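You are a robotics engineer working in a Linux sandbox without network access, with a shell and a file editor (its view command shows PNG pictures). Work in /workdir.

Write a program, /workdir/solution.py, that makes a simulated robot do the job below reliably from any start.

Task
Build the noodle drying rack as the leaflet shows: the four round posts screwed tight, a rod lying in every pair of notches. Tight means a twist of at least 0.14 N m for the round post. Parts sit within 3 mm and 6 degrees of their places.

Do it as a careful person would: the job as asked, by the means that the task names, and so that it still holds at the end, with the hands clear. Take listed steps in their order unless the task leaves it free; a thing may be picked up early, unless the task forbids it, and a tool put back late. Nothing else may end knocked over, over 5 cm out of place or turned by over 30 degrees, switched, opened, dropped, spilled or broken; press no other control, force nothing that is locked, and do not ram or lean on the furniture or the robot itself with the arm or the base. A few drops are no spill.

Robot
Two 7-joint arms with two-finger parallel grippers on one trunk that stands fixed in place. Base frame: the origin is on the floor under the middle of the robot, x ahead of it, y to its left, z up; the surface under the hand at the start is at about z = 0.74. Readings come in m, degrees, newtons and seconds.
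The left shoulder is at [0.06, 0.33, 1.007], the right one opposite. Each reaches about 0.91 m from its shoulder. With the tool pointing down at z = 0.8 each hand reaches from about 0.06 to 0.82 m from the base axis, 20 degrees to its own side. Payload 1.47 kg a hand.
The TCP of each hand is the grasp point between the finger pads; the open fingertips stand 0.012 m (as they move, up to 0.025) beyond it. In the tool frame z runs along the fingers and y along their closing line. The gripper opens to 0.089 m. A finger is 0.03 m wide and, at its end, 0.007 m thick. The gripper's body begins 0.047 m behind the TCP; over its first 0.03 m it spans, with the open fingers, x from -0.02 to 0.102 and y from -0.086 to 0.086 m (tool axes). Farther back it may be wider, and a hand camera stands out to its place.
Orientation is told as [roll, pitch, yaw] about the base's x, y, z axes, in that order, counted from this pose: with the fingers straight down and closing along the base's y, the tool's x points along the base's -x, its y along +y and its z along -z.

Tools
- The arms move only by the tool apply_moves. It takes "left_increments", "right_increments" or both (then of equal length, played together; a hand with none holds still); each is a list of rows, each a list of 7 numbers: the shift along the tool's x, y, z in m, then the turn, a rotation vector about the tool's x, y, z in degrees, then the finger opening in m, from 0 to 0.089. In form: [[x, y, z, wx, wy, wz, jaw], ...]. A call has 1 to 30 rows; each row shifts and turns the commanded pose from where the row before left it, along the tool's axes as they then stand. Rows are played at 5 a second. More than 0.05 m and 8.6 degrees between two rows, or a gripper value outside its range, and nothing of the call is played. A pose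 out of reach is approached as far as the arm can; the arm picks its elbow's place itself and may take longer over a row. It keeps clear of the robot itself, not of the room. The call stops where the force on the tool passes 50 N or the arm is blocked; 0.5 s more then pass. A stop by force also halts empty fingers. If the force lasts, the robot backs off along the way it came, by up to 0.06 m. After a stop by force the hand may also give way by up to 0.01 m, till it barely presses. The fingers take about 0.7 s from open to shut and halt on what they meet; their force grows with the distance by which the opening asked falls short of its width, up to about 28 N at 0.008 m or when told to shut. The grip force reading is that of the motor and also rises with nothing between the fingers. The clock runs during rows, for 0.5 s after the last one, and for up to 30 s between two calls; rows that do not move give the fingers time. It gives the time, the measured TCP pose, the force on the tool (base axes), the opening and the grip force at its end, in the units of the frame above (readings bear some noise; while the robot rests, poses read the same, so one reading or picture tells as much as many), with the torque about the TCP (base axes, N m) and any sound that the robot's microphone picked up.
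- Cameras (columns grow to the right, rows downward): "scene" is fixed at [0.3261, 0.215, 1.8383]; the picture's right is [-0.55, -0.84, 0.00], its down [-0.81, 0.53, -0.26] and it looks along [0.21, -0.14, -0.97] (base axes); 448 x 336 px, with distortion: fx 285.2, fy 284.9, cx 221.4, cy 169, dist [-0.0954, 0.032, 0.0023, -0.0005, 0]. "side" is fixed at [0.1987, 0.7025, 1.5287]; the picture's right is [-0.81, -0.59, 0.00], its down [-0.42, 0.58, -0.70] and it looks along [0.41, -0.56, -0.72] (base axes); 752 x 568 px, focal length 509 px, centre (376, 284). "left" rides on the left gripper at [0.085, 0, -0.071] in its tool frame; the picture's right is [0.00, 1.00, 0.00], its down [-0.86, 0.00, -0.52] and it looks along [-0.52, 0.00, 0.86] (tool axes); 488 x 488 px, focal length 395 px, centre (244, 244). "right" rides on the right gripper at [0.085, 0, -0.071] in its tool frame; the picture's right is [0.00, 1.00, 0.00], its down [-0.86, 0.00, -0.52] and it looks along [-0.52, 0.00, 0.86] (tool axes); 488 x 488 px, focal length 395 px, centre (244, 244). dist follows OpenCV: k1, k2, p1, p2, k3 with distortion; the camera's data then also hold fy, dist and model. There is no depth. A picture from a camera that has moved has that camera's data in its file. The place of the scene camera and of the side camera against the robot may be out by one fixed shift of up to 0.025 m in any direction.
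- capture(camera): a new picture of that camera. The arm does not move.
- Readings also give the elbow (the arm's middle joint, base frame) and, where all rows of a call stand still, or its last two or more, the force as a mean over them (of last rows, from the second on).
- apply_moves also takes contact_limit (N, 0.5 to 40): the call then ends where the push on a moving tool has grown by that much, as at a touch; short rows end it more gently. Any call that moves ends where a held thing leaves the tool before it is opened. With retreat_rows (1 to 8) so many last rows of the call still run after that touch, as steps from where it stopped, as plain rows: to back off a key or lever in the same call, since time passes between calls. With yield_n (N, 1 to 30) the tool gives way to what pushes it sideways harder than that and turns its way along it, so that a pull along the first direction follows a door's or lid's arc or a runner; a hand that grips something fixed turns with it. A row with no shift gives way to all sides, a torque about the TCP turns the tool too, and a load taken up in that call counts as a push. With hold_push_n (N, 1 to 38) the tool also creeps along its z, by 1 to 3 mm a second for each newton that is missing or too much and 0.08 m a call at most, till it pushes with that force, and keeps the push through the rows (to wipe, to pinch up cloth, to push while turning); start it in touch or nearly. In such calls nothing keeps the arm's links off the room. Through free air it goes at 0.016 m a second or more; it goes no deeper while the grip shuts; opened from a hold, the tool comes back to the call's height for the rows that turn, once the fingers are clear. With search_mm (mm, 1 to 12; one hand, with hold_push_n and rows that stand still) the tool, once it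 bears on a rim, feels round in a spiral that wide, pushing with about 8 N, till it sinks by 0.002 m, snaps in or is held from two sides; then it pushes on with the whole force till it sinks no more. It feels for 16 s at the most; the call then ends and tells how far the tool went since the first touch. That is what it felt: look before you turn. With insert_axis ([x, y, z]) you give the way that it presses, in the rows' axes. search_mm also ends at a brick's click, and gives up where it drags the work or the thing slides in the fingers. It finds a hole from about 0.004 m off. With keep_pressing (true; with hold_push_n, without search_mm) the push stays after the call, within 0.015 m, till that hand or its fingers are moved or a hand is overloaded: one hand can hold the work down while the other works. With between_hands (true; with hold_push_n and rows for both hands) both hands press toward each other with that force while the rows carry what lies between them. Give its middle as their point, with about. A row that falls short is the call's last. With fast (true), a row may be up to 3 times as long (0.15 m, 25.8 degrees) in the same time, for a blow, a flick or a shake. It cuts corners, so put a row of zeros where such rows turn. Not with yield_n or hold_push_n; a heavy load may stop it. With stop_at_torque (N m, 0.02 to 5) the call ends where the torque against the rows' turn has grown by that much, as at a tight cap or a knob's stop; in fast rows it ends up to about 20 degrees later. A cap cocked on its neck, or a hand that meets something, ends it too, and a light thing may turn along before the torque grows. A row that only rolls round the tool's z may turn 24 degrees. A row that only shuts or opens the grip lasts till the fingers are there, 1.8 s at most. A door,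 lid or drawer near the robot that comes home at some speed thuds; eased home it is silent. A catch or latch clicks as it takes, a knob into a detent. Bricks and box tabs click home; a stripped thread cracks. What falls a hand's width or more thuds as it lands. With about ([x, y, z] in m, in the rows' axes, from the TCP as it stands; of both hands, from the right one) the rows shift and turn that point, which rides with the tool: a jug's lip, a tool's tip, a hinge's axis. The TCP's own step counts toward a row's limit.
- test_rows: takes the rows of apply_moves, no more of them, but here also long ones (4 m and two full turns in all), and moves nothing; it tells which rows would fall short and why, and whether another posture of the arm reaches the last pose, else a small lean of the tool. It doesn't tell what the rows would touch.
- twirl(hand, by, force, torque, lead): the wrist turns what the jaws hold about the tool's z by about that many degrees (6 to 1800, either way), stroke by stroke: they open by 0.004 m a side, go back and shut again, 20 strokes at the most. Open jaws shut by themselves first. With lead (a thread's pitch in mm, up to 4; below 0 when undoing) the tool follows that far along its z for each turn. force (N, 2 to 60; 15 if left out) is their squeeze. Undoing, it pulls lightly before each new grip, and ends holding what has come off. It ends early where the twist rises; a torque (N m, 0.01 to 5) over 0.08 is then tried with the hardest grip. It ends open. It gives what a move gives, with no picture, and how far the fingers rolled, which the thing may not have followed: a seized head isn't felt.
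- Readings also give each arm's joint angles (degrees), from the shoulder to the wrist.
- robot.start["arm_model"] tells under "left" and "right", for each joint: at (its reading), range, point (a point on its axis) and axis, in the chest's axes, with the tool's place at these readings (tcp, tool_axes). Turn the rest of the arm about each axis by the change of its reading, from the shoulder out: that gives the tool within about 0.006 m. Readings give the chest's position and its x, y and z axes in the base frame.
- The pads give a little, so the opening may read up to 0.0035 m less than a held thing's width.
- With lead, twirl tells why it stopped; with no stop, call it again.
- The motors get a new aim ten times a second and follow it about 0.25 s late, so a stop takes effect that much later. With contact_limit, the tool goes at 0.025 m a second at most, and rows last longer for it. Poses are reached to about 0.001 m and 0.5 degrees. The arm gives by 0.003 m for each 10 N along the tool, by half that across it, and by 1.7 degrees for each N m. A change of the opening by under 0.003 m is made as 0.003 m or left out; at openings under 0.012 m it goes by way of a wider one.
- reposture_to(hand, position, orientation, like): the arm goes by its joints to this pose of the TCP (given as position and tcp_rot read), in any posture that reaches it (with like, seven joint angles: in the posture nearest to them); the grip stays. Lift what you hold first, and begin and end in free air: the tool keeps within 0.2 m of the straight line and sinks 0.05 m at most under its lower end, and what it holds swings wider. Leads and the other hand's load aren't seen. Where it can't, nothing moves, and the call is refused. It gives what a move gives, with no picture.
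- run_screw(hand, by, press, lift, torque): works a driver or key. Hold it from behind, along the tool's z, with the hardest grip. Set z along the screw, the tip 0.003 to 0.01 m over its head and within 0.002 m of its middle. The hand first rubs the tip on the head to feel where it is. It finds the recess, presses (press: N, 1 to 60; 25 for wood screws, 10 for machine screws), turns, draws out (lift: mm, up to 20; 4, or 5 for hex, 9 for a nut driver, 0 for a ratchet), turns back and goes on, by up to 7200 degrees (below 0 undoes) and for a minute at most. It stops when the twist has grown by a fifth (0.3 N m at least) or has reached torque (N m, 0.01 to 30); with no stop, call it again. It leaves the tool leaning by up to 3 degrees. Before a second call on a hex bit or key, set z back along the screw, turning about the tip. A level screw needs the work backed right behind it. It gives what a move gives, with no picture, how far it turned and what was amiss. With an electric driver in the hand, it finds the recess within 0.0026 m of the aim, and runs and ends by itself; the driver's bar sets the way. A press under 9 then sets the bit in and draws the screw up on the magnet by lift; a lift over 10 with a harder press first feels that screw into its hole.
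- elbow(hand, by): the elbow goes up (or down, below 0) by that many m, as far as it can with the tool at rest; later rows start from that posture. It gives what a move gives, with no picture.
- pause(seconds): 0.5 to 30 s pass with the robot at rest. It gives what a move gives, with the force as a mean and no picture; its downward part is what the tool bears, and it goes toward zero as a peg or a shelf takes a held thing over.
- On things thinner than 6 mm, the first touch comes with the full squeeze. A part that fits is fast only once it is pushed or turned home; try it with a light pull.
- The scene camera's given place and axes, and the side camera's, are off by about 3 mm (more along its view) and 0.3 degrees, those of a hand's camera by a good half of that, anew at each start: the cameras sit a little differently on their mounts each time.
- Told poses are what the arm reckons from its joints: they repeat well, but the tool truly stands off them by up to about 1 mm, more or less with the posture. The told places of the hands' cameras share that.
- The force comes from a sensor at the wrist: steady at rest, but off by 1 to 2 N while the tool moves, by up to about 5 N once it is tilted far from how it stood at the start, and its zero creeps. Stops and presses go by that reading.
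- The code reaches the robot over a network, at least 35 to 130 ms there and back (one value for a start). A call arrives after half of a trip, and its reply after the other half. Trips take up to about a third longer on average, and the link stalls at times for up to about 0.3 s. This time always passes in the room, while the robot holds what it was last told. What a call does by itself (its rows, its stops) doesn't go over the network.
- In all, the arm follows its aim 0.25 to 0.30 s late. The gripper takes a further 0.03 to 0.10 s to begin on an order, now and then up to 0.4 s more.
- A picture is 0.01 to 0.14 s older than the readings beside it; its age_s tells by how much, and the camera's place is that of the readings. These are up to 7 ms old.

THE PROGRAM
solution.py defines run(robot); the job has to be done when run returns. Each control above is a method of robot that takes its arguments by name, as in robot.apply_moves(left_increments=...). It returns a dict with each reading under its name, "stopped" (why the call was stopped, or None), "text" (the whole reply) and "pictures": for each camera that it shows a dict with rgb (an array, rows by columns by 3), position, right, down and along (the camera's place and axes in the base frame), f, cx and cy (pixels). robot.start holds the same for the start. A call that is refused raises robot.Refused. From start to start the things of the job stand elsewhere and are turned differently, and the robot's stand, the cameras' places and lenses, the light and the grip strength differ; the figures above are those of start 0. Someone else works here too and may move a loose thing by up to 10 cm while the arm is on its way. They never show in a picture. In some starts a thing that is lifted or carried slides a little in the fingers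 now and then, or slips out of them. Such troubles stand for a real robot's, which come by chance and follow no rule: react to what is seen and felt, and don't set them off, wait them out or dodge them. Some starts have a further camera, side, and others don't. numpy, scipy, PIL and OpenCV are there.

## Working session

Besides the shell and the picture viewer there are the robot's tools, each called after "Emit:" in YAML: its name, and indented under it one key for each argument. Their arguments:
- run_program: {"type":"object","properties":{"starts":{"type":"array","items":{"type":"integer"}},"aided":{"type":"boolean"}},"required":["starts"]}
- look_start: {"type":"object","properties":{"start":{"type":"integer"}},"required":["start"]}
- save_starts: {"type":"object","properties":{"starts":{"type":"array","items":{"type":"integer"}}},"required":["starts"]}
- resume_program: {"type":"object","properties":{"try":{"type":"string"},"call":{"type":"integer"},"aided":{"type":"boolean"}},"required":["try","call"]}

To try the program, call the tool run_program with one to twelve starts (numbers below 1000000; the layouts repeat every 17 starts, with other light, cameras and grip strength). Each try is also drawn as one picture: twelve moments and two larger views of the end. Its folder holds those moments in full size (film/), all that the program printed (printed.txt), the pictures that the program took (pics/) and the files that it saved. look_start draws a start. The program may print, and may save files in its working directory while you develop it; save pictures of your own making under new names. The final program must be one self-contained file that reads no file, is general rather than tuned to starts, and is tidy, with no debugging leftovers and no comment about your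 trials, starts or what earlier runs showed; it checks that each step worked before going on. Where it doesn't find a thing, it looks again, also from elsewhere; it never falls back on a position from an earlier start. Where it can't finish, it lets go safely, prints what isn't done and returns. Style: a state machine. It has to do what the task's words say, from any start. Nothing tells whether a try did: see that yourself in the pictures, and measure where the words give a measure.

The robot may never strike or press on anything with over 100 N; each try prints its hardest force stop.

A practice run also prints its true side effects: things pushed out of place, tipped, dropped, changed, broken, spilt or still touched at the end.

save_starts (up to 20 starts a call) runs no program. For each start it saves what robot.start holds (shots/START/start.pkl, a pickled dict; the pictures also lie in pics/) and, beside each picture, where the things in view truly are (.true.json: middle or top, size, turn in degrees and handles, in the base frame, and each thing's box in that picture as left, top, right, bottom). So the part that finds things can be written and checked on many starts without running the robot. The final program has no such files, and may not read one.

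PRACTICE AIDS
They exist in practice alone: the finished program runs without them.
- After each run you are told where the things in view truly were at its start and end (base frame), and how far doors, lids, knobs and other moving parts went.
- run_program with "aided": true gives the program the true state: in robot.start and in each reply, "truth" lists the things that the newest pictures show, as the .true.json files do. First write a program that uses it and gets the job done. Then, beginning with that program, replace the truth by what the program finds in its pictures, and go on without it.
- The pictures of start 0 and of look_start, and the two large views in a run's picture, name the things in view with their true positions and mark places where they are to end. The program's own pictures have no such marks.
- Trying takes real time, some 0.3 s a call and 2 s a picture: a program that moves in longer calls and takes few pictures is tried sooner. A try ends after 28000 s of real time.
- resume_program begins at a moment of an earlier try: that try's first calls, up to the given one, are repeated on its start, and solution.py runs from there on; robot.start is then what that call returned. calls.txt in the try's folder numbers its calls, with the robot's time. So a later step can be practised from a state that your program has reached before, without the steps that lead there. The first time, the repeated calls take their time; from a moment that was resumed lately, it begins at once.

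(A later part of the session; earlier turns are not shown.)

Emit:
run_program:
  starts: [153,154,155,156,157,158,159,160,161,162,163,164]

```text
start 153: the program ran to its end; ended at 1979 s after 1018 calls; force stops 0; side effects: none; picture: runs/041_start153/film.png
truly, at the start (base frame, m): noodle rack base middle [0.558, 0.048, 0.753], turned -99.0 degrees; square post middle [0.643, -0.19, 0.817], turned -90.0 degrees; square post middle [0.643, -0.25, 0.817], turned -90.0 degrees; square post middle [0.643, -0.31, 0.817], turned -90.0 degrees; square post middle [0.643, -0.37, 0.817], turned -90.0 degrees; notched rail middle [0.448, -0.19, 0.76], turned -90.0 degrees; notched rail middle [0.448, -0.25, 0.76], turned -90.0 degrees; notched rail middle [0.448, -0.31, 0.76], turned -90.0 degrees; notched rail middle [0.448, -0.37, 0.76], turned -90.0 degrees; drying rod middle [0.505, 0.472, 0.762], turned 0.0 degrees; drying rod middle [0.505, 0.44, 0.762], turned 0.0 degrees; drying rod middle [0.505, 0.408, 0.762], turned 0.0 degrees; drying rod middle [0.505, 0.376, 0.762], turned 0.0 degrees; drying rod middle [0.505, 0.344, 0.762], turned 0.0 degrees; drying rod middle [0.505, 0.312, 0.762], turned 0.0 degrees; drying rod middle [0.505, 0.28, 0.762], turned 0.0 degrees
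truly, at the end (base frame, m): noodle rack base middle [0.442, 0.046, 0.753], turned -85.0 degrees; square post middle [0.515, 0.178, 0.82], turned -88.0 degrees; square post middle [0.346, 0.163, 0.82], turned 2.0 degrees; square post middle [0.538, -0.071, 0.82], turned -88.0 degrees; square post middle [0.369, -0.086, 0.82], turned -88.0 degrees; notched rail middle [0.432, 0.17, 0.873], turned -85.0 degrees; notched rail middle [0.455, -0.08, 0.873], turned -84.0 degrees; notched rail middle [0.43, 0.169, 0.984], turned -85.0 degrees; notched rail middle [0.452, -0.079, 0.984], turned -84.0 degrees; drying rod middle [0.39, 0.041, 0.994], turned -85.0 degrees; drying rod middle [0.424, 0.044, 0.994], turned -85.0 degrees; drying rod middle [0.459, 0.048, 0.994], turned -85.0 degrees; drying rod middle [0.491, 0.051, 0.994], turned -85.0 degrees; drying rod middle [0.392, 0.041, 0.883], turned -85.0 degrees; drying rod middle [0.425, 0.045, 0.883], turned -85.0 degrees; drying rod middle [0.493, 0.051, 0.883], turned -85.0 degrees
349 a rail is not where it was seen
1644 step 6, rail at [0.125, 0.0, 0.206] on the base: not seated
1979 the rack is built
sim 1979s real 1499s cpu 129s calls 1018 surveys 2 halts 0 shifts 1 twists [0.2, 0.19, 0.22, 0.15, 0.17]

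start 154: the program ran to its end; ended at 1356 s after 628 calls; force stops 0; side effects: noodle leg3 on the floor; picture: runs/041_start154/film.png
truly, at the start (base frame, m): noodle rack base middle [0.656, -0.035, 0.753], turned 164.0 degrees; square post middle [0.793, -0.29, 0.817], turned -90.0 degrees; square post middle [0.793, -0.35, 0.817], turned -90.0 degrees; square post middle [0.793, -0.41, 0.817], turned -90.0 degrees; square post middle [0.793, -0.47, 0.817], turned -90.0 degrees; notched rail middle [0.598, -0.29, 0.76], turned -90.0 degrees; notched rail middle [0.584, -0.374, 0.76], turned 79.0 degrees; notched rail middle [0.563, -0.541, 0.751], turned 85.0 degrees; notched rail middle [0.598, -0.47, 0.76], turned -90.0 degrees; drying rod middle [0.663, 0.375, 0.762], turned 0.0 degrees; drying rod middle [0.663, 0.343, 0.762], turned 0.0 degrees; drying rod middle [0.663, 0.311, 0.762], turned 0.0 degrees; drying rod middle [0.663, 0.279, 0.762], turned 0.0 degrees; drying rod middle [0.663, 0.247, 0.762], turned 0.0 degrees; drying rod middle [0.663, 0.215, 0.762], turned 0.0 degrees; drying rod middle [0.663, 0.183, 0.762], turned 0.0 degrees
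truly, at the end (base frame, m): noodle rack base middle [0.619, -0.027, 0.753], turned 170.0 degrees; square post middle [0.758, 0.034, 0.82], turned -100.0 degrees; square post middle [0.727, -0.133, 0.82], turned -101.0 degrees; square post middle [0.512, 0.079, 0.82], turned -9.0 degrees; square post middle [0.305, -0.077, 0.011], turned -158.0 degrees; notched rail middle [0.598, -0.29, 0.76], turned -90.0 degrees; notched rail middle [0.584, -0.374, 0.76], turned 79.0 degrees; notched rail middle [0.563, -0.541, 0.751], turned 85.0 degrees; notched rail middle [0.598, -0.47, 0.76], turned -90.0 degrees; drying rod middle [0.663, 0.375, 0.762], turned 0.0 degrees; drying rod middle [0.663, 0.343, 0.762], turned 0.0 degrees; drying rod middle [0.663, 0.311, 0.762], turned 0.0 degrees; drying rod middle [0.663, 0.279, 0.762], turned 0.0 degrees; drying rod middle [0.663, 0.247, 0.762], turned 0.0 degrees; drying rod middle [0.663, 0.215, 0.762], turned 0.0 degrees; drying rod middle [0.663, 0.183, 0.762], turned 0.0 degrees
283 stopped while trying to bring it over its place and look at both: stopped in row 15 (right hand): the held thing left the tool; the commanded pose is now the measured one
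284 a square post slipped out of the fingers
377 a square post is not where it was seen
423 not found: {'square post': 1}
506 not found: {'square post': 1}
587 not found: {'square post': 1}
587 step 2, square post at [-0.125, -0.085, 0.0] on the base: no way to get a part there
664 not found: {'square post': 1}
664 step 2, square post at [-0.125, -0.085, 0.0] on the base: no way to get a part there
787 a square post is not where it was seen
833 not found: {'square post': 1}
946 a square post is not where it was seen
1037 a square post is not where it was seen
1082 not found: {'square post': 1}
1160 not found: {'square post': 1}
1242 not found: {'square post': 1}
1242 step 2, square post at [-0.125, -0.085, 0.0] on the base: no way to get a part there
1356 not done: step 2, square post at [-0.125, -0.085, 0.0] on the base is missing
not done: step 3, rail at [-0.125, 0.0, 0.095] on the base is missing
not done: step 3, rail at [0.125, 0.0, 0.095] on the base is missing
not done: step 4, rod at [0.0, -0.051, 0.117] on the base is missing
not done: step 4, rod at [0.0, -0.017, 0.117] on the base is missing
not done: step 4, rod at [0.0, 0.017, 0.117] on the base is missing
not done: step 4, rod at [0.0, 0.051, 0.117] on the base is missing
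not done: step 5, round post at [-0.125, -0.085, 0.111] on the base is missing
not done: step 5, round post at [-0.125, 0.085, 0.111] on the base is missing
not done: step 5, round post at [0.125, -0.085, 0.111] on the base is missing
not done: step 5, round post at [0.125, 0.085, 0.111] on the base is missing
not done: step 6, rail at [-0.125, 0.0, 0.206] on the base is missing
not done: step 6, rail at [0.125, 0.0, 0.206] on the base is missing
not done: step 7, rod at [0.0, -0.051, 0.228] on the base is missing
not done: step 7, rod at [0.0, -0.017, 0.228] on the base is missing
not done: step 7, rod at [0.0, 0.017, 0.228] on the base is missing
not done: step 7, rod at [0.0, 0.051, 0.228] on the base is missing
sim 1356s real 1458s cpu 651s calls 628 surveys 14 halts 1 shifts 1 twists []

start 155: the program ran to its end; ended at 1701 s after 827 calls; force stops 0; side effects: none; picture: runs/041_start155/film.png
truly, at the start (base frame, m): noodle rack base middle [0.672, -0.064, 0.753], turned -165.0 degrees; square post middle [0.793, -0.29, 0.817], turned -90.0 degrees; square post middle [0.793, -0.35, 0.817], turned -90.0 degrees; square post middle [0.793, -0.41, 0.817], turned -90.0 degrees; square post middle [0.793, -0.47, 0.817], turned -90.0 degrees; notched rail middle [0.601, -0.271, 0.76], turned 83.0 degrees; notched rail middle [0.598, -0.35, 0.76], turned -90.0 degrees; notched rail middle [0.598, -0.41, 0.76], turned -90.0 degrees; notched rail middle [0.583, -0.497, 0.76], turned 69.0 degrees; drying rod middle [0.672, 0.372, 0.762], turned 1.0 degrees; drying rod middle [0.673, 0.34, 0.762], turned 1.0 degrees; drying rod middle [0.673, 0.308, 0.762], turned 1.0 degrees; drying rod middle [0.673, 0.276, 0.762], turned 1.0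 degrees; drying rod middle [0.674, 0.244, 0.762], turned 1.0 degrees; drying rod middle [0.674, 0.212, 0.762], turned 1.0 degrees; drying rod middle [0.674, 0.18, 0.762], turned 1.0 degrees
truly, at the end (base frame, m): noodle rack base middle [0.608, -0.045, 0.753], turned 171.0 degrees; square post middle [0.744, 0.019, 0.82], turned -102.0 degrees; square post middle [0.718, -0.149, 0.82], turned -102.0 degrees; square post middle [0.497, 0.058, 0.82], turned -12.0 degrees; square post middle [0.471, -0.11, 0.82], turned -103.0 degrees; notched rail middle [0.731, -0.064, 0.873], turned 172.0 degrees; notched rail middle [0.484, -0.025, 0.873], turned -9.0 degrees; notched rail middle [0.485, -0.025, 0.984], turned -9.0 degrees; notched rail middle [0.731, -0.065, 0.984], turned 171.0 degrees; drying rod middle [0.616, 0.006, 0.994], turned -9.0 degrees; drying rod middle [0.61, -0.028, 0.994], turned -9.0 degrees; drying rod middle [0.605, -0.062, 0.994], turned -9.0 degrees; drying rod middle [0.6, -0.095, 0.994], turned -9.0 degrees; drying rod middle [0.616, 0.006, 0.883], turned -9.0 degrees; drying rod middle [0.61, -0.027, 0.883], turned -9.0 degrees; drying rod middle [0.605, -0.061, 0.883], turned -9.0 degrees
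1701 the rack is built
sim 1701s real 1359s cpu 88s calls 827 surveys 1 halts 0 shifts 2 twists [0.25, 0.22, 0.2, 0.21]

start 156: the program ran to its end; ended at 1483 s after 715 calls; force stops 0; side effects: none; picture: runs/041_start156/film.png
truly, at the start (base frame, m): noodle rack base middle [0.578, -0.02, 0.753], turned -91.0 degrees; square post middle [0.693, -0.24, 0.817], turned -90.0 degrees; square post middle [0.693, -0.3, 0.817], turned -90.0 degrees; square post middle [0.693, -0.36, 0.817], turned -90.0 degrees; square post middle [0.693, -0.42, 0.817], turned -90.0 degrees; notched rail middle [0.514, -0.211, 0.76], turned -93.0 degrees; notched rail middle [0.479, -0.307, 0.76], turned 85.0 degrees; notched rail middle [0.498, -0.36, 0.76], turned -90.0 degrees; notched rail middle [0.498, -0.42, 0.76], turned -90.0 degrees; drying rod middle [0.558, 0.423, 0.762], turned -1.0 degrees; drying rod middle [0.557, 0.391, 0.762], turned -1.0 degrees; drying rod middle [0.557, 0.359, 0.762], turned -1.0 degrees; drying rod middle [0.556, 0.327, 0.762], turned -1.0 degrees; drying rod middle [0.556, 0.295, 0.762], turned -1.0 degrees; drying rod middle [0.555, 0.263, 0.762], turned -1.0 degrees; drying rod middle [0.555, 0.231, 0.762], turned -1.0 degrees
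truly, at the end (base frame, m): noodle rack base middle [0.578, -0.02, 0.753], turned -91.0 degrees; square post middle [0.665, 0.103, 0.82], turned -94.0 degrees; square post middle [0.661, -0.147, 0.82], turned -94.0 degrees; square post middle [0.495, 0.106, 0.82], turned -4.0 degrees; square post middle [0.491, -0.144, 0.82], turned -94.0 degrees; notched rail middle [0.577, -0.146, 0.984], turned -91.0 degrees; notched rail middle [0.58, 0.104, 0.873], turned 89.0 degrees; notched rail middle [0.577, -0.146, 0.873], turned -90.0 degrees; notched rail middle [0.581, 0.104, 0.984], turned -91.0 degrees; drying rod middle [0.528, -0.017, 0.994], turned -91.0 degrees; drying rod middle [0.562, -0.019, 0.994], turned -91.0 degrees; drying rod middle [0.597, -0.019, 0.994], turned -91.0 degrees; drying rod middle [0.629, -0.019, 0.994], turned -91.0 degrees; drying rod middle [0.528, -0.018, 0.883], turned -91.0 degrees; drying rod middle [0.562, -0.02, 0.883], turned -91.0 degrees; drying rod middle [0.595, -0.019, 0.883], turned -91.0 degrees
1483 the rack is built
sim 1483s real 1180s cpu 80s calls 715 surveys 1 halts 0 shifts 0 twists [0.23, 0.22, 0.19, 0.22]

start 157: the program ran to its end; ended at 2502 s after 1184 calls; force stops 0; side effects: none; picture: runs/041_start157/film.png
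truly, at the start (base frame, m): noodle rack base middle [0.517, 0.093, 0.753], turned 11.0 degrees; square post middle [0.643, -0.14, 0.817], turned -90.0 degrees; square post middle [0.643, -0.2, 0.817], turned -90.0 degrees; square post middle [0.643, -0.26, 0.817], turned -90.0 degrees; square post middle [0.643, -0.32, 0.817], turned -90.0 degrees; notched rail middle [0.448, -0.14, 0.76], turned -90.0 degrees; notched rail middle [0.448, -0.2, 0.76], turned -90.0 degrees; notched rail middle [0.448, -0.26, 0.76], turned -90.0 degrees; notched rail middle [0.42, -0.337, 0.76], turned -78.0 degrees; drying rod middle [0.516, 0.524, 0.762], turned -2.0 degrees; drying rod middle [0.515, 0.492, 0.762], turned -2.0 degrees; drying rod middle [0.514, 0.46, 0.762], turned -2.0 degrees; drying rod middle [0.513, 0.428, 0.762], turned -2.0 degrees; drying rod middle [0.511, 0.396, 0.762], turned -2.0 degrees; drying rod middle [0.51, 0.364, 0.762], turned -2.0 degrees; drying rod middle [0.509, 0.332, 0.762], turned -2.0 degrees
truly, at the end (base frame, m): noodle rack base middle [0.446, 0.073, 0.753], turned -1.0 degrees; square post middle [0.572, 0.157, 0.82], turned -94.0 degrees; square post middle [0.569, -0.013, 0.82], turned -94.0 degrees; square post middle [0.322, 0.16, 0.82], turned -4.0 degrees; square post middle [0.319, -0.01, 0.82], turned -4.0 degrees; notched rail middle [0.572, 0.072, 0.873], turned -1.0 degrees; notched rail middle [0.322, 0.076, 0.873], turned -1.0 degrees; notched rail middle [0.571, 0.072, 0.984], turned -1.0 degrees; notched rail middle [0.321, 0.076, 0.984], turned -1.0 degrees; drying rod middle [0.446, 0.091, 0.994], turned -1.0 degrees; drying rod middle [0.446, 0.057, 0.994], turned -1.0 degrees; drying rod middle [0.446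, 0.023, 0.994], turned -1.0 degrees; drying rod middle [0.448, 0.124, 0.994], turned -1.0 degrees; drying rod middle [0.448, 0.125, 0.883], turned -1.0 degrees; drying rod middle [0.447, 0.091, 0.883], turned -1.0 degrees; drying rod middle [0.446, 0.057, 0.883], turned -1.0 degrees
589 step 5, round post at [0.125, 0.085, 0.111] on the base: it does not go in
616 step 5, round post at [0.125, 0.085, 0.111] on the base: it does not go in
774 stopped while trying to bring it over its place and look at both: stopped in row 6 (right hand): the held thing left the tool; the commanded pose is now the measured one
775 a round post slipped out of the fingers
1399 stopped while trying to bring it over its place and look at both: stopped in row 4 (right hand): the held thing left the tool; the commanded pose is now the measured one
1400 a rail slipped out of the fingers
1584 stopped while trying to bring it over its place and look at both: stopped in row 12 (left hand): the held thing left the tool; the commanded pose is now the measured one
1585 a rod slipped out of the fingers
1861 step 7, rod at [0.0, 0.051, 0.228] on the base: no way to get a part there
1986 a rod is not where it was seen
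2112 stopped while trying to take the part: the fingers did not close on the part
2225 step 7, rod at [0.0, 0.051, 0.228] on the base: no way to get a part there
2380 stopped while trying to take the part: stopped in row 3 (left hand): the held thing left the tool; the commanded pose is now the measured one
2382 a rod slipped out of the fingers
2502 the rack is built
sim 2502s real 2349s cpu 841s calls 1184 surveys 9 halts 5 shifts 1 twists [0.2, 0.22, 0.22, 0.26]

start 158: the program ran to its end; ended at 1619 s after 775 calls; force stops 0; side effects: none; picture: runs/041_start158/film.png
truly, at the start (base frame, m): noodle rack base middle [0.547, -0.049, 0.753], turned -95.0 degrees; square post middle [0.693, -0.29, 0.817], turned -90.0 degrees; square post middle [0.693, -0.35, 0.817], turned -90.0 degrees; square post middle [0.693, -0.41, 0.817], turned -90.0 degrees; square post middle [0.693, -0.47, 0.817], turned -90.0 degrees; notched rail middle [0.528, -0.252, 0.76], turned -89.0 degrees; notched rail middle [0.475, -0.351, 0.76], turned 103.0 degrees; notched rail middle [0.498, -0.41, 0.76], turned -90.0 degrees; notched rail middle [0.569, -0.544, 0.751], turned 92.0 degrees; drying rod middle [0.592, 0.411, 0.749], turned -1.0 degrees; drying rod middle [0.555, 0.34, 0.762], turned 0.0 degrees; drying rod middle [0.555, 0.308, 0.762], turned 0.0 degrees; drying rod middle [0.555, 0.276, 0.762], turned 0.0 degrees; drying rod middle [0.555, 0.244, 0.762], turned 0.0 degrees; drying rod middle [0.555, 0.212, 0.762], turned 0.0 degrees; drying rod middle [0.555, 0.18, 0.762], turned 0.0 degrees
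truly, at the end (base frame, m): noodle rack base middle [0.548, -0.049, 0.753], turned -95.0 degrees; square post middle [0.643, 0.068, 0.82], turned -98.0 degrees; square post middle [0.473, 0.082, 0.82], turned -8.0 degrees; square post middle [0.621, -0.181, 0.82], turned -98.0 degrees; square post middle [0.452, -0.167, 0.82], turned -98.0 degrees; notched rail middle [0.538, -0.174, 0.873], turned -95.0 degrees; notched rail middle [0.559, 0.075, 0.984], turned 85.0 degrees; notched rail middle [0.537, -0.174, 0.984], turned -95.0 degrees; notched rail middle [0.559, 0.075, 0.873], turned -94.0 degrees; drying rod middle [0.599, -0.053, 0.883], turned -95.0 degrees; drying rod middle [0.497, -0.045, 0.994], turned -95.0 degrees; drying rod middle [0.531, -0.048, 0.994], turned -95.0 degrees; drying rod middle [0.566, -0.051, 0.994], turned -95.0 degrees; drying rod middle [0.599, -0.054, 0.994], turned -95.0 degrees; drying rod middle [0.498, -0.045, 0.883], turned -95.0 degrees; drying rod middle [0.565, -0.051, 0.883], turned -95.0 degrees
1619 the rack is built
sim 1619s real 1304s cpu 105s calls 775 surveys 1 halts 0 shifts 0 twists [0.26, 0.21, 0.22, 0.23]

start 159: the program ran to its end; ended at 1883 s after 906 calls; force stops 0; side effects: none; picture: runs/041_start159/film.png
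truly, at the start (base frame, m): noodle rack base middle [0.594, 0.092, 0.753], turned -85.0 degrees; square post middle [0.693, -0.14, 0.817], turned -90.0 degrees; square post middle [0.693, -0.2, 0.817], turned -90.0 degrees; square post middle [0.693, -0.26, 0.817], turned -90.0 degrees; square post middle [0.693, -0.32, 0.817], turned -90.0 degrees; notched rail middle [0.49, -0.116, 0.76], turned -78.0 degrees; notched rail middle [0.498, -0.2, 0.76], turned -90.0 degrees; notched rail middle [0.486, -0.242, 0.76], turned 91.0 degrees; notched rail middle [0.498, -0.32, 0.76], turned -90.0 degrees; drying rod middle [0.576, 0.523, 0.762], turned 1.0 degrees; drying rod middle [0.576, 0.491, 0.762], turned 1.0 degrees; drying rod middle [0.577, 0.459, 0.762], turned 1.0 degrees; drying rod middle [0.577, 0.427, 0.762], turned 1.0 degrees; drying rod middle [0.578, 0.395, 0.762], turned 1.0 degrees; drying rod middle [0.578, 0.363, 0.762], turned 1.0 degrees; drying rod middle [0.579, 0.331, 0.762], turned 1.0 degrees
truly, at the end (base frame, m): noodle rack base middle [0.487, 0.087, 0.753], turned -78.0 degrees; square post middle [0.543, 0.227, 0.82], turned -81.0 degrees; square post middle [0.596, -0.018, 0.82], turned -81.0 degrees; square post middle [0.377, 0.191, 0.82], turned 9.0 degrees; square post middle [0.43, -0.054, 0.82], turned -81.0 degrees; notched rail middle [0.461, 0.21, 0.873], turned -78.0 degrees; notched rail middle [0.461, 0.209, 0.984], turned -78.0 degrees; notched rail middle [0.514, -0.036, 0.984], turned 102.0 degrees; notched rail middle [0.514, -0.036, 0.873], turned -78.0 degrees; drying rod middle [0.439, 0.075, 0.994], turned -78.0 degrees; drying rod middle [0.472, 0.083, 0.994], turned -78.0 degrees; drying rod middle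 [0.505, 0.089, 0.994], turned -77.0 degrees; drying rod middle [0.538, 0.097, 0.994], turned -78.0 degrees; drying rod middle [0.438, 0.076, 0.883], turned -78.0 degrees; drying rod middle [0.472, 0.083, 0.883], turned -78.0 degrees; drying rod middle [0.504, 0.09, 0.883], turned -78.0 degrees
370 stopped while trying to take the part: stopped in row 3 (left hand): the held thing left the tool; the commanded pose is now the measured one
370 a rail slipped out of the fingers
1883 the rack is built
sim 1883s real 1386s cpu 107s calls 906 surveys 2 halts 1 shifts 1 twists [0.2, 0.23, 0.25, 0.23]

start 160: the program ran to its end; ended at 1732 s after 834 calls; force stops 0; side effects: none; picture: runs/041_start160/film.png
truly, at the start (base frame, m): noodle rack base middle [0.659, 0.108, 0.753], turned -91.0 degrees; square post middle [0.743, -0.14, 0.817], turned -90.0 degrees; square post middle [0.743, -0.2, 0.817], turned -90.0 degrees; square post middle [0.743, -0.26, 0.817], turned -90.0 degrees; square post middle [0.743, -0.32, 0.817], turned -90.0 degrees; notched rail middle [0.548, -0.14, 0.76], turned -90.0 degrees; notched rail middle [0.548, -0.2, 0.76], turned -90.0 degrees; notched rail middle [0.505, -0.26, 0.76], turned -91.0 degrees; notched rail middle [0.525, -0.345, 0.76], turned -89.0 degrees; drying rod middle [0.605, 0.522, 0.762], turned 0.0 degrees; drying rod middle [0.605, 0.49, 0.762], turned 0.0 degrees; drying rod middle [0.605, 0.458, 0.762], turned 0.0 degrees; drying rod middle [0.605, 0.426, 0.762], turned 0.0 degrees; drying rod middle [0.605, 0.394, 0.762], turned 0.0 degrees; drying rod middle [0.605, 0.362, 0.762], turned 0.0 degrees; drying rod middle [0.605, 0.33, 0.762], turned 0.0 degrees
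truly, at the end (base frame, m): noodle rack base middle [0.555, 0.097, 0.753], turned -83.0 degrees; square post middle [0.625, 0.231, 0.82], turned -86.0 degrees; square post middle [0.456, 0.211, 0.82], turned 94.0 degrees; square post middle [0.653, -0.018, 0.82], turned -86.0 degrees; square post middle [0.485, -0.037, 0.821], turned -86.0 degrees; notched rail middle [0.541, 0.221, 0.873], turned -83.0 degrees; notched rail middle [0.57, -0.027, 0.873], turned -83.0 degrees; notched rail middle [0.539, 0.221, 0.984], turned -83.0 degrees; notched rail middle [0.568, -0.027, 0.984], turned -83.0 degrees; drying rod middle [0.503, 0.092, 0.994], turned -83.0 degrees; drying rod middle [0.537, 0.095, 0.994], turned -83.0 degrees; drying rod middle [0.57, 0.1, 0.994], turned -83.0 degrees; drying rod middle [0.604, 0.104, 0.994], turned -83.0 degrees; drying rod middle [0.505, 0.091, 0.883], turned -83.0 degrees; drying rod middle [0.538, 0.094, 0.883], turned -83.0 degrees; drying rod middle [0.605, 0.104, 0.883], turned -83.0 degrees
259 stopped while trying to bring it over its place and look at both: stopped in row 8 (right hand): the held thing left the tool; the commanded pose is now the measured one
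260 a square post slipped out of the fingers
1732 the rack is built
sim 1732s real 1363s cpu 134s calls 834 surveys 2 halts 1 shifts 1 twists [0.22, 0.22, 0.2, 0.21]

start 161: the program ran to its end; ended at 1741 s after 824 calls; force stops 0; side effects: none; picture: runs/041_start161/film.png
truly, at the start (base frame, m): noodle rack base middle [0.66, 0.092, 0.753], turned -80.0 degrees; square post middle [0.743, -0.14, 0.817], turned -90.0 degrees; square post middle [0.743, -0.2, 0.817], turned -90.0 degrees; square post middle [0.743, -0.26, 0.817], turned -90.0 degrees; square post middle [0.743, -0.32, 0.817], turned -90.0 degrees; notched rail middle [0.548, -0.14, 0.76], turned -90.0 degrees; notched rail middle [0.548, -0.2, 0.76], turned -90.0 degrees; notched rail middle [0.548, -0.26, 0.76], turned -90.0 degrees; notched rail middle [0.548, -0.32, 0.76], turned -90.0 degrees; drying rod middle [0.592, 0.525, 0.762], turned 1.0 degrees; drying rod middle [0.592, 0.493, 0.762], turned 1.0 degrees; drying rod middle [0.593, 0.461, 0.762], turned 1.0 degrees; drying rod middle [0.593, 0.429, 0.762], turned 1.0 degrees; drying rod middle [0.593, 0.397, 0.762], turned 1.0 degrees; drying rod middle [0.594, 0.365, 0.762], turned 1.0 degrees; drying rod middle [0.594, 0.333, 0.762], turned 1.0 degrees
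truly, at the end (base frame, m): noodle rack base middle [0.557, 0.082, 0.753], turned -80.0 degrees; square post middle [0.618, 0.22, 0.82], turned -83.0 degrees; square post middle [0.451, 0.19, 0.82], turned -83.0 degrees; square post middle [0.662, -0.026, 0.82], turned -83.0 degrees; square post middle [0.495, -0.056, 0.82], turned -83.0 degrees; notched rail middle [0.534, 0.206, 0.873], turned -80.0 degrees; notched rail middle [0.579, -0.041, 0.873], turned -79.0 degrees; notched rail middle [0.534, 0.204, 0.984], turned -80.0 degrees; notched rail middle [0.58, -0.041, 0.984], turned -79.0 degrees; drying rod middle [0.508, 0.073, 0.994], turned -79.0 degrees; drying rod middle [0.541, 0.079, 0.994], turned -80.0 degrees; drying rod middle [0.574, 0.085, 0.994], turned -79.0 degrees; drying rod middle [0.608, 0.092, 0.994], turned -79.0 degrees; drying rod middle [0.507, 0.073, 0.883], turned -80.0 degrees; drying rod middle [0.541, 0.08, 0.883], turned -80.0 degrees; drying rod middle [0.574, 0.085, 0.883], turned -80.0 degrees
1741 the rack is built
sim 1741s real 1328s cpu 91s calls 824 surveys 1 halts 0 shifts 1 twists [0.2, 0.24, 0.24, 0.24]

start 162: the program ran to its end; ended at 1806 s after 897 calls; force stops 0; side effects: none; picture: runs/041_start162/film.png
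truly, at the start (base frame, m): noodle rack base middle [0.658, -0.021, 0.753], turned -1.0 degrees; square post middle [0.793, -0.24, 0.817], turned -90.0 degrees; square post middle [0.793, -0.3, 0.817], turned -90.0 degrees; square post middle [0.793, -0.36, 0.817], turned -90.0 degrees; square post middle [0.793, -0.42, 0.817], turned -90.0 degrees; notched rail middle [0.598, -0.24, 0.76], turned -90.0 degrees; notched rail middle [0.598, -0.3, 0.76], turned -90.0 degrees; notched rail middle [0.575, -0.346, 0.76], turned -88.0 degrees; notched rail middle [0.565, -0.466, 0.76], turned -71.0 degrees; drying rod middle [0.655, 0.422, 0.762], turned 0.0 degrees; drying rod middle [0.655, 0.39, 0.762], turned 0.0 degrees; drying rod middle [0.655, 0.358, 0.762], turned 0.0 degrees; drying rod middle [0.655, 0.326, 0.762], turned 0.0 degrees; drying rod middle [0.655, 0.294, 0.762], turned 0.0 degrees; drying rod middle [0.655, 0.262, 0.762], turned 0.0 degrees; drying rod middle [0.655, 0.23, 0.762], turned 0.0 degrees
truly, at the end (base frame, m): noodle rack base middle [0.624, -0.019, 0.753], turned -10.0 degrees; square post middle [0.761, 0.043, 0.82], turned -103.0 degrees; square post middle [0.732, -0.124, 0.82], turned -103.0 degrees; square post middle [0.515, 0.087, 0.82], turned -13.0 degrees; square post middle [0.486, -0.081, 0.82], turned -103.0 degrees; notched rail middle [0.501, 0.004, 0.873], turned -10.0 degrees; notched rail middle [0.748, -0.039, 0.984], turned -10.0 degrees; notched rail middle [0.501, 0.003, 0.984], turned -10.0 degrees; notched rail middle [0.748, -0.039, 0.873], turned 170.0 degrees; drying rod middle [0.633, 0.033, 0.994], turned -10.0 degrees; drying rod middle [0.627, -0.001, 0.994], turned -10.0 degrees; drying rod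 middle [0.621, -0.034, 0.994], turned -10.0 degrees; drying rod middle [0.616, -0.069, 0.994], turned -10.0 degrees; drying rod middle [0.632, 0.032, 0.883], turned -10.0 degrees; drying rod middle [0.627, 0.0, 0.883], turned -10.0 degrees; drying rod middle [0.621, -0.034, 0.883], turned -10.0 degrees
1806 the rack is built
sim 1806s real 1447s cpu 86s calls 897 surveys 1 halts 0 shifts 1 twists [0.23, 0.15, 0.19, 0.2, 0.15, 0.18]

start 163: the program ran to its end; ended at 1946 s after 1026 calls; force stops 0; side effects: none; picture: runs/041_start163/film.png
truly, at the start (base frame, m): noodle rack base middle [0.693, 0.041, 0.753], turned -92.0 degrees; square post middle [0.793, -0.19, 0.817], turned -90.0 degrees; square post middle [0.793, -0.25, 0.817], turned -90.0 degrees; square post middle [0.793, -0.31, 0.817], turned -90.0 degrees; square post middle [0.793, -0.37, 0.817], turned -90.0 degrees; notched rail middle [0.598, -0.19, 0.76], turned -90.0 degrees; notched rail middle [0.598, -0.25, 0.76], turned -90.0 degrees; notched rail middle [0.598, -0.31, 0.76], turned -90.0 degrees; notched rail middle [0.584, -0.373, 0.76], turned 95.0 degrees; drying rod middle [0.655, 0.472, 0.762], turned 0.0 degrees; drying rod middle [0.655, 0.44, 0.762], turned 0.0 degrees; drying rod middle [0.655, 0.408, 0.762], turned 0.0 degrees; drying rod middle [0.655, 0.376, 0.762], turned 0.0 degrees; drying rod middle [0.655, 0.344, 0.762], turned 0.0 degrees; drying rod middle [0.655, 0.312, 0.762], turned 0.0 degrees; drying rod middle [0.655, 0.28, 0.762], turned 0.0 degrees
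truly, at the end (base frame, m): noodle rack base middle [0.599, 0.035, 0.753], turned -83.0 degrees; square post middle [0.667, 0.17, 0.82], turned -85.0 degrees; square post middle [0.498, 0.148, 0.82], turned -85.0 degrees; square post middle [0.699, -0.078, 0.82], turned -85.0 degrees; square post middle [0.531, -0.1, 0.82], turned -85.0 degrees; notched rail middle [0.583, 0.158, 0.873], turned -82.0 degrees; notched rail middle [0.615, -0.089, 0.873], turned -82.0 degrees; notched rail middle [0.581, 0.16, 0.984], turned -82.0 degrees; notched rail middle [0.615, -0.089, 0.984], turned 98.0 degrees; drying rod middle [0.547, 0.029, 0.994], turned -82.0 degrees; drying rod middle [0.582, 0.034, 0.994], turned -82.0 degrees; drying rod middle [0.615, 0.038, 0.994], turned -82.0 degrees; drying rod middle [0.649, 0.044, 0.994], turned -82.0 degrees; drying rod middle [0.549, 0.028, 0.883], turned -83.0 degrees; drying rod middle [0.582, 0.033, 0.883], turned -83.0 degrees; drying rod middle [0.616, 0.037, 0.883], turned -82.0 degrees
1946 the rack is built
sim 1946s real 1511s cpu 92s calls 1026 surveys 1 halts 0 shifts 1 twists [0.05, 0.12, 0.04, 0.19, 0.22, 0.22, 0.21]

start 164: the program ran to its end; ended at 1700 s after 816 calls; force stops 0; side effects: none; picture: runs/041_start164/film.png
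truly, at the start (base frame, m): noodle rack base middle [0.632, 0.043, 0.753], turned -74.0 degrees; square post middle [0.793, -0.19, 0.817], turned -90.0 degrees; square post middle [0.793, -0.25, 0.817], turned -90.0 degrees; square post middle [0.793, -0.31, 0.817], turned -90.0 degrees; square post middle [0.793, -0.37, 0.817], turned -90.0 degrees; notched rail middle [0.598, -0.19, 0.76], turned -90.0 degrees; notched rail middle [0.598, -0.25, 0.76], turned -90.0 degrees; notched rail middle [0.598, -0.31, 0.76], turned -90.0 degrees; notched rail middle [0.598, -0.37, 0.76], turned -90.0 degrees; drying rod middle [0.655, 0.472, 0.762], turned 0.0 degrees; drying rod middle [0.655, 0.44, 0.762], turned 0.0 degrees; drying rod middle [0.655, 0.408, 0.762], turned 0.0 degrees; drying rod middle [0.655, 0.376, 0.762], turned 0.0 degrees; drying rod middle [0.655, 0.344, 0.762], turned 0.0 degrees; drying rod middle [0.655, 0.312, 0.762], turned 0.0 degrees; drying rod middle [0.655, 0.28, 0.762], turned 0.0 degrees
truly, at the end (base frame, m): noodle rack base middle [0.556, 0.025, 0.753], turned -87.0 degrees; square post middle [0.634, 0.154, 0.82], turned -90.0 degrees; square post middle [0.464, 0.146, 0.82], turned 0.0 degrees; square post middle [0.647, -0.095, 0.82], turned -90.0 degrees; square post middle [0.477, -0.104, 0.82], turned -90.0 degrees; notched rail middle [0.55, 0.149, 0.873], turned -87.0 degrees; notched rail middle [0.563, -0.1, 0.873], turned -87.0 degrees; notched rail middle [0.548, 0.149, 0.984], turned -87.0 degrees; notched rail middle [0.561, -0.1, 0.984], turned -87.0 degrees; drying rod middle [0.504, 0.021, 0.994], turned -87.0 degrees; drying rod middle [0.537, 0.025, 0.994], turned -87.0 degrees; drying rod middle [0.572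, 0.025, 0.994], turned -87.0 degrees; drying rod middle [0.605, 0.027, 0.994], turned -87.0 degrees; drying rod middle [0.505, 0.022, 0.883], turned -87.0 degrees; drying rod middle [0.539, 0.024, 0.883], turned -87.0 degrees; drying rod middle [0.573, 0.028, 0.883], turned -87.0 degrees
787 stopped while trying to bring it over its place and look at both: stopped in row 17 (right hand): the held thing left the tool; the commanded pose is now the measured one
788 a round post slipped out of the fingers
1700 the rack is built
sim 1700s real 1345s cpu 102s calls 816 surveys 2 halts 1 shifts 1 twists [0.21, 0.22, 0.21, 0.22]
```

```bash
cd /workdir; cat dev/chk.py | head -30; python3 dev/chk.py <<'E'
153|442 46 -85|515 178 346 163 538 -71 369 -86|432 170 873 455 -80 873 430 169 984 452 -79 984|390 41 994 424 44 994 459 48 994 491 51 994 392 41 883 425 45 883 493 51 883
155|608 -45 171|744 19 718 -149 497 58 471 -110|731 -64 873 484 -25 873 485 -25 984 731 -65 984|616 6 994 610 -28 994 605 -62 994 600 -95 994 616 6 883 610 -27 883 605 -61 883
156|578 -20 -91|665 103 661 -147 495 106 491 -144|577 -146 984 580 104 873 577 -146 873 581 104 984|528 -17 994 562 -19 994 597 -19 994 629 -19 994 528 -18 883 562 -20 883 595 -19 883
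157|446 73 -1|572 157 569 -13 322 160 319 -10|572 72 873 322 76 873 571 72 984 321 76 984|446 91 994 446 57 994 446 23 994 448 124 994 448 125 883 447 91 883 446 57 883
158|548 -49 -95|643 68 473 82 621 -181 452 -167|538 -174 873 559 75 984 537 -174 984 559 75 873|599 -53 883 497 -45 994 531 -48 994 566 -51 994 599 -54 994 498 -45 883 565 -51 883
159|487 87 -78|543 227 596 -18 377 191 430 -54|461 210 873 461 209 984 514 -36 984 514 -36 873|439 75 994 472 83 994 505 89 994 538 97 994 438 76 883 472 83 883 504 90 883
160|555 97 -83|625 231 456 211 653 -18 485 -37|541 221 873 570 -27 873 539 221 984 568 -27 984|503 92 994 537 95 994 570 100 994 604 104 994 505 91 883 538 94 883 605 104 883
161|557 82 -80|618 220 451 190 662 -26 495 -56|534 206 873 579 -41 873 534 204 984 580 -41 984|508 73 994 541 79 994 574 85 994 608 92 994 507 73 883 541 80 883 574 85 883
162|624 -19 -10|761 43 732 -124 515 87 486 -81|501 4 873 748 -39 984 501 3 984 748 -39 873|633 33 994 627 -1 994 621 -34 994 616 -69 994 632 32 883 627 0 883 621 -34 883
163|599 35 -83|667 170 498 148 699 -78 531 -100|583 158 873 615 -89 873 581 160 984 615 -89 984|547 29 994 582 34 994 615 38 994 649 44 994 549 28 883 582 33 883 616 37 883
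164|556 25 -87|634 154 464 146 647 -95 477 -104|550 149 873 563 -100 873 548 149 984 561 -100 984|504 21 994 537 25 994 572 25 994 605 27 994 505 22 883 539 24 883 573 28 883
E
dev/lg 041_start154 118 140 190
```

```text
"""chk.py < compact truth: name | base x y yaw | posts x y ... | rails x y z ... | rods x y z ...  (mm)"""
import sys,numpy as np
for line in sys.stdin:
    if not line.strip(): continue
    n,b,p,r,d=line.split('|'); f=lambda s,k:np.array(s.split(),float).reshape(-1,k)
    b=f(b,3)[0]; p=f(p,2); r=f(r,3); d=f(d,3)
    best=None
    for yaw in b[2]+np.linspace(-.5,.5,21):
        a=np.radians(yaw); R=np.array([[np.cos(a),np.sin(a)],[-np.sin(a),np.cos(a)]])
        q=(p-b[:2])@R.T; e=q-np.sign(q)*(125,85); c=np.clip(e.mean(0)*0.7,-.5,.5); s=((e-c)**2).sum()
        if best is None or s<best[0]: best=(s,R,c,e-c)
    _,R,c,e=best
    q=(r[:,:2]-b[:2])@R.T-c; er=q-np.sign(q)*(125,0)
    q=(d[:,:2]-b[:2])@R.T-c; N=np.array([-51,-17,17,51]); ed=q-np.c_[0*q[:,0],N[np.abs(q[:,1:]-N).argmin(1)]]
    L=lambda e:np.linalg.norm(e,axis=1)
    print(n,'posts %.1f rails %.1f'%(L(e).max(),L(er).max()),'frames x %.1f'%er[:,0].mean(),'rods',' '.join('%s(%.1f,%.1f)%s'%('U' if z>900 else 'L',x,y,'!' if np.hypot(x,y)>2.5 else '') for (x,y),z in zip(ed,d[:,2])))
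153 posts 0.4 rails 2.3 frames x 1.0 rods U(0.3,-1.2) U(0.4,-1.1) U(-0.5,0.1) U(-0.5,-1.7) L(0.4,0.8) L(-0.5,-0.0) L(-0.4,0.2)
155 posts 0.4 rails 1.3 frames x -0.0 rods U(-0.3,-1.0) U(0.4,-0.5) U(0.0,-0.1) U(-0.1,-0.8) L(-0.3,-1.0) L(0.5,-1.5) L(0.2,-1.1)
156 posts 0.3 rails 1.3 frames x 0.6 rods U(-2.5,1.0)! U(-1.1,1.0) U(-1.7,2.0)! U(-2.2,-0.0) L(-1.5,1.0) L(-0.1,1.0) L(-1.6,-0.0)
157 posts 0.6 rails 1.6 frames x 0.8 rods U(0.1,0.7) U(0.6,0.7) U(1.1,0.7) U(1.6,-0.3) L(1.6,0.7) L(1.1,0.7) L(0.6,0.7)
158 posts 0.6 rails 1.1 frames x 0.1 rods L(-0.7,0.6) U(-0.1,0.3) U(0.0,0.5) U(0.1,1.6) U(0.3,0.7) L(-0.2,1.3) L(0.2,0.6)
159 posts 0.5 rails 1.4 frames x 0.1 rods U(1.3,2.0) U(0.5,1.9) U(1.6,1.4) U(0.7,1.4) L(0.1,1.2) L(0.5,1.9) L(0.4,0.7)
160 posts 0.6 rails 1.6 frames x -0.2 rods U(-1.1,-1.0) U(-0.2,-0.9) U(-1.4,-1.6) U(-1.5,-1.3) L(0.1,0.8) L(0.9,-0.0) L(-1.4,-0.3)
161 posts 0.4 rails 1.3 frames x 0.0 rods U(0.3,1.5) U(0.2,1.1) U(0.1,0.6) U(-0.8,1.3) L(0.1,0.5) L(-0.8,1.2) L(0.1,0.6)
162 posts 0.5 rails 1.9 frames x 0.7 rods U(0.3,1.7) U(0.2,1.1) U(0.0,1.6) U(1.1,0.3) L(-0.6,0.5) L(0.0,2.1) L(0.0,1.6)
163 posts 0.3 rails 1.9 frames x -0.0 rods U(-0.8,-1.2) U(-1.2,0.2) U(-0.9,-0.6) U(-2.4,-0.1) L(0.5,0.7) L(-0.2,0.1) L(0.2,0.3)
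164 posts 0.5 rails 1.6 frames x 0.7 rods U(1.5,-0.8) U(-0.8,-1.6) U(1.0,-0.7) U(0.7,-1.6) L(0.6,0.3) L(0.3,0.3) L(-1.9,0.5)
 118 267.3 fit square post 1 views 1 score 0.83 95 at [ 0.7942 -0.468 0.8204] d [-1. 0.1 -0.1] [ 0. -0.1 0.6]
 118 267.3 GRASP right step 2 square post at [-0.125 -0.085 0.0]
 119 272.0 r 19 p [0.79 -0.4677 0.8541] [0.2 15.3 180.0] F [-0.2 -0.2 -0.1] T [0.06 -0.03 -0.02] w 0.0368 j [-10 -1 -14] cl4.0 
 120 272.0 fit square post 1 views 1 score 0.79 99 at [ 0.7932 -0.4679 0.8203] d [-0.6 -0.1 -0.1] [ 0.1 -0. -0.1]
 121 273.2 r 1 p [0.79 -0.4676 0.8545] [0.3 15.4 -179.8] F [-0.4 -0.4 0.1] T [0.04 -0.08 -0.02] w 0.022 j [-10 -1 -14] 
 122 274.4 r 3 p [0.7891 -0.4671 0.8882] [0.2 15.2 -179.8] F [-0.3 0.0 -0.8] T [0.02 -0.04 -0.02] w 0.022 j [-10 -2 -14] 
 122 274.4 CARRY right step 2 square post at [-0.125 -0.085 0.0]
 123 279.2 r 20 p [0.6464 -0.2516 1.0074] [0.3 15.0 174.8] F [-0.4 -0.4 -0.3] T [0.06 -0.04 -0.03] w 0.022 j [ 9 0 16] 
 124 282.6 r 19 p [0.5149 -0.0526 0.9909] [0.3 15.0 170.2] F [-0.1 0.0 0.0] T [0.04 0.0 -0.03] w 0.0 j [24 11 52] stopped in row 15 (right hand): the held thing left the tool; the commanded 
 124 282.6 PRINT stopped while trying to bring it over its place and look at both: stopped in row 15 (right hand): the held thing left the tool; the commanded pose is now the measured one
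 124 282.6 RECOVER right step 2 square post at [-0.125 -0.085 0.0]
 125 283.7 r 2 p [0.5148 -0.0527 0.9907] [0.3 15.0 170.2] F [-0.1 -0.1 -0.3] T [0.05 -0.01 -0.02] w 0.0 j [24 11 52] ['heard: thud']
 125 283.7 PRINT a square post slipped out of the fingers
 126 284.7 r 1 p [0.5148 -0.0527 0.9907] [0.3 15.0 170.2] F [-0.1 -0.1 0.1] T [0.05 -0.01 -0.02] w 0.0148 j [24 11 52] 
 127 286.6 r 6 p [0.5143 -0.0523 1.0612] [0.3 15.0 170.2] F [-0.1 -0.1 -0.2] T [0.02 0.0 -0.03] w 0.0148 j [24 12 50] 
 127 286.6 SURVEY right step 2 square post at [-0.125 -0.085 0.0]
 128 289.4 r 11 p [0.422 -0.4207 1.0865] [0.3 28.0 173.7] F [-0.1 0.0 0.0] T [0.06 -0.01 -0.03] w 0.0888 j [ 11 -20 6] 
 129 290.7 reposture right [0.4224 -0.4208 1.0867] [0.2 27.9 173.5] [-14.1 -42.5 -1.7 143.4 3.7 51.5 -10.7] 
 131 293.4 r 6 p [0.6307 -0.4226 1.0885] [0.2 28.2 175.9] F [-0.2 -0.3 0.0] T [0.06 -0.03 -0.03] w 0.0888 j [-11 1 -8] 
 133 296.2 r 6 p [0.6322 -0.2289 1.0867] [-0.1 28.0 -175.3] F [0.3 -0.3 -0.5] T [0.07 -0.01 -0.02] w 0.0888 j [-1 12 8] 
 135 299.1 r 7 p [0.4218 -0.2309 1.0881] [0.1 27.9 -172.6] F [-0.1 -0.3 0.0] T [0.06 -0.03 -0.03] w 0.0888 j [ 5 10 4] 
 137 301.9 r 6 p [0.4244 -0.0396 1.0875] [-0.2 28.0 -161.4] F [-0.2 -0.1 -0.1] T [0.03 -0.04 -0.05] w 0.0888 j [ 9 29 17] 
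 138 303.4 reposture right [0.4247 -0.0401 1.0871] [-0.2 28.1 -161.4] [35.6 -22.1 6.0 128.7 -11.1 47.6 28.7] 
 140 305.4 r 6 p [0.6326 -0.0363 1.0879] [-0.3 27.8 -166.8] F [-0.2 -0.5 0.3] T [0.1 -0.01 0.0] w 0.0888 j [28 1 20] 
```

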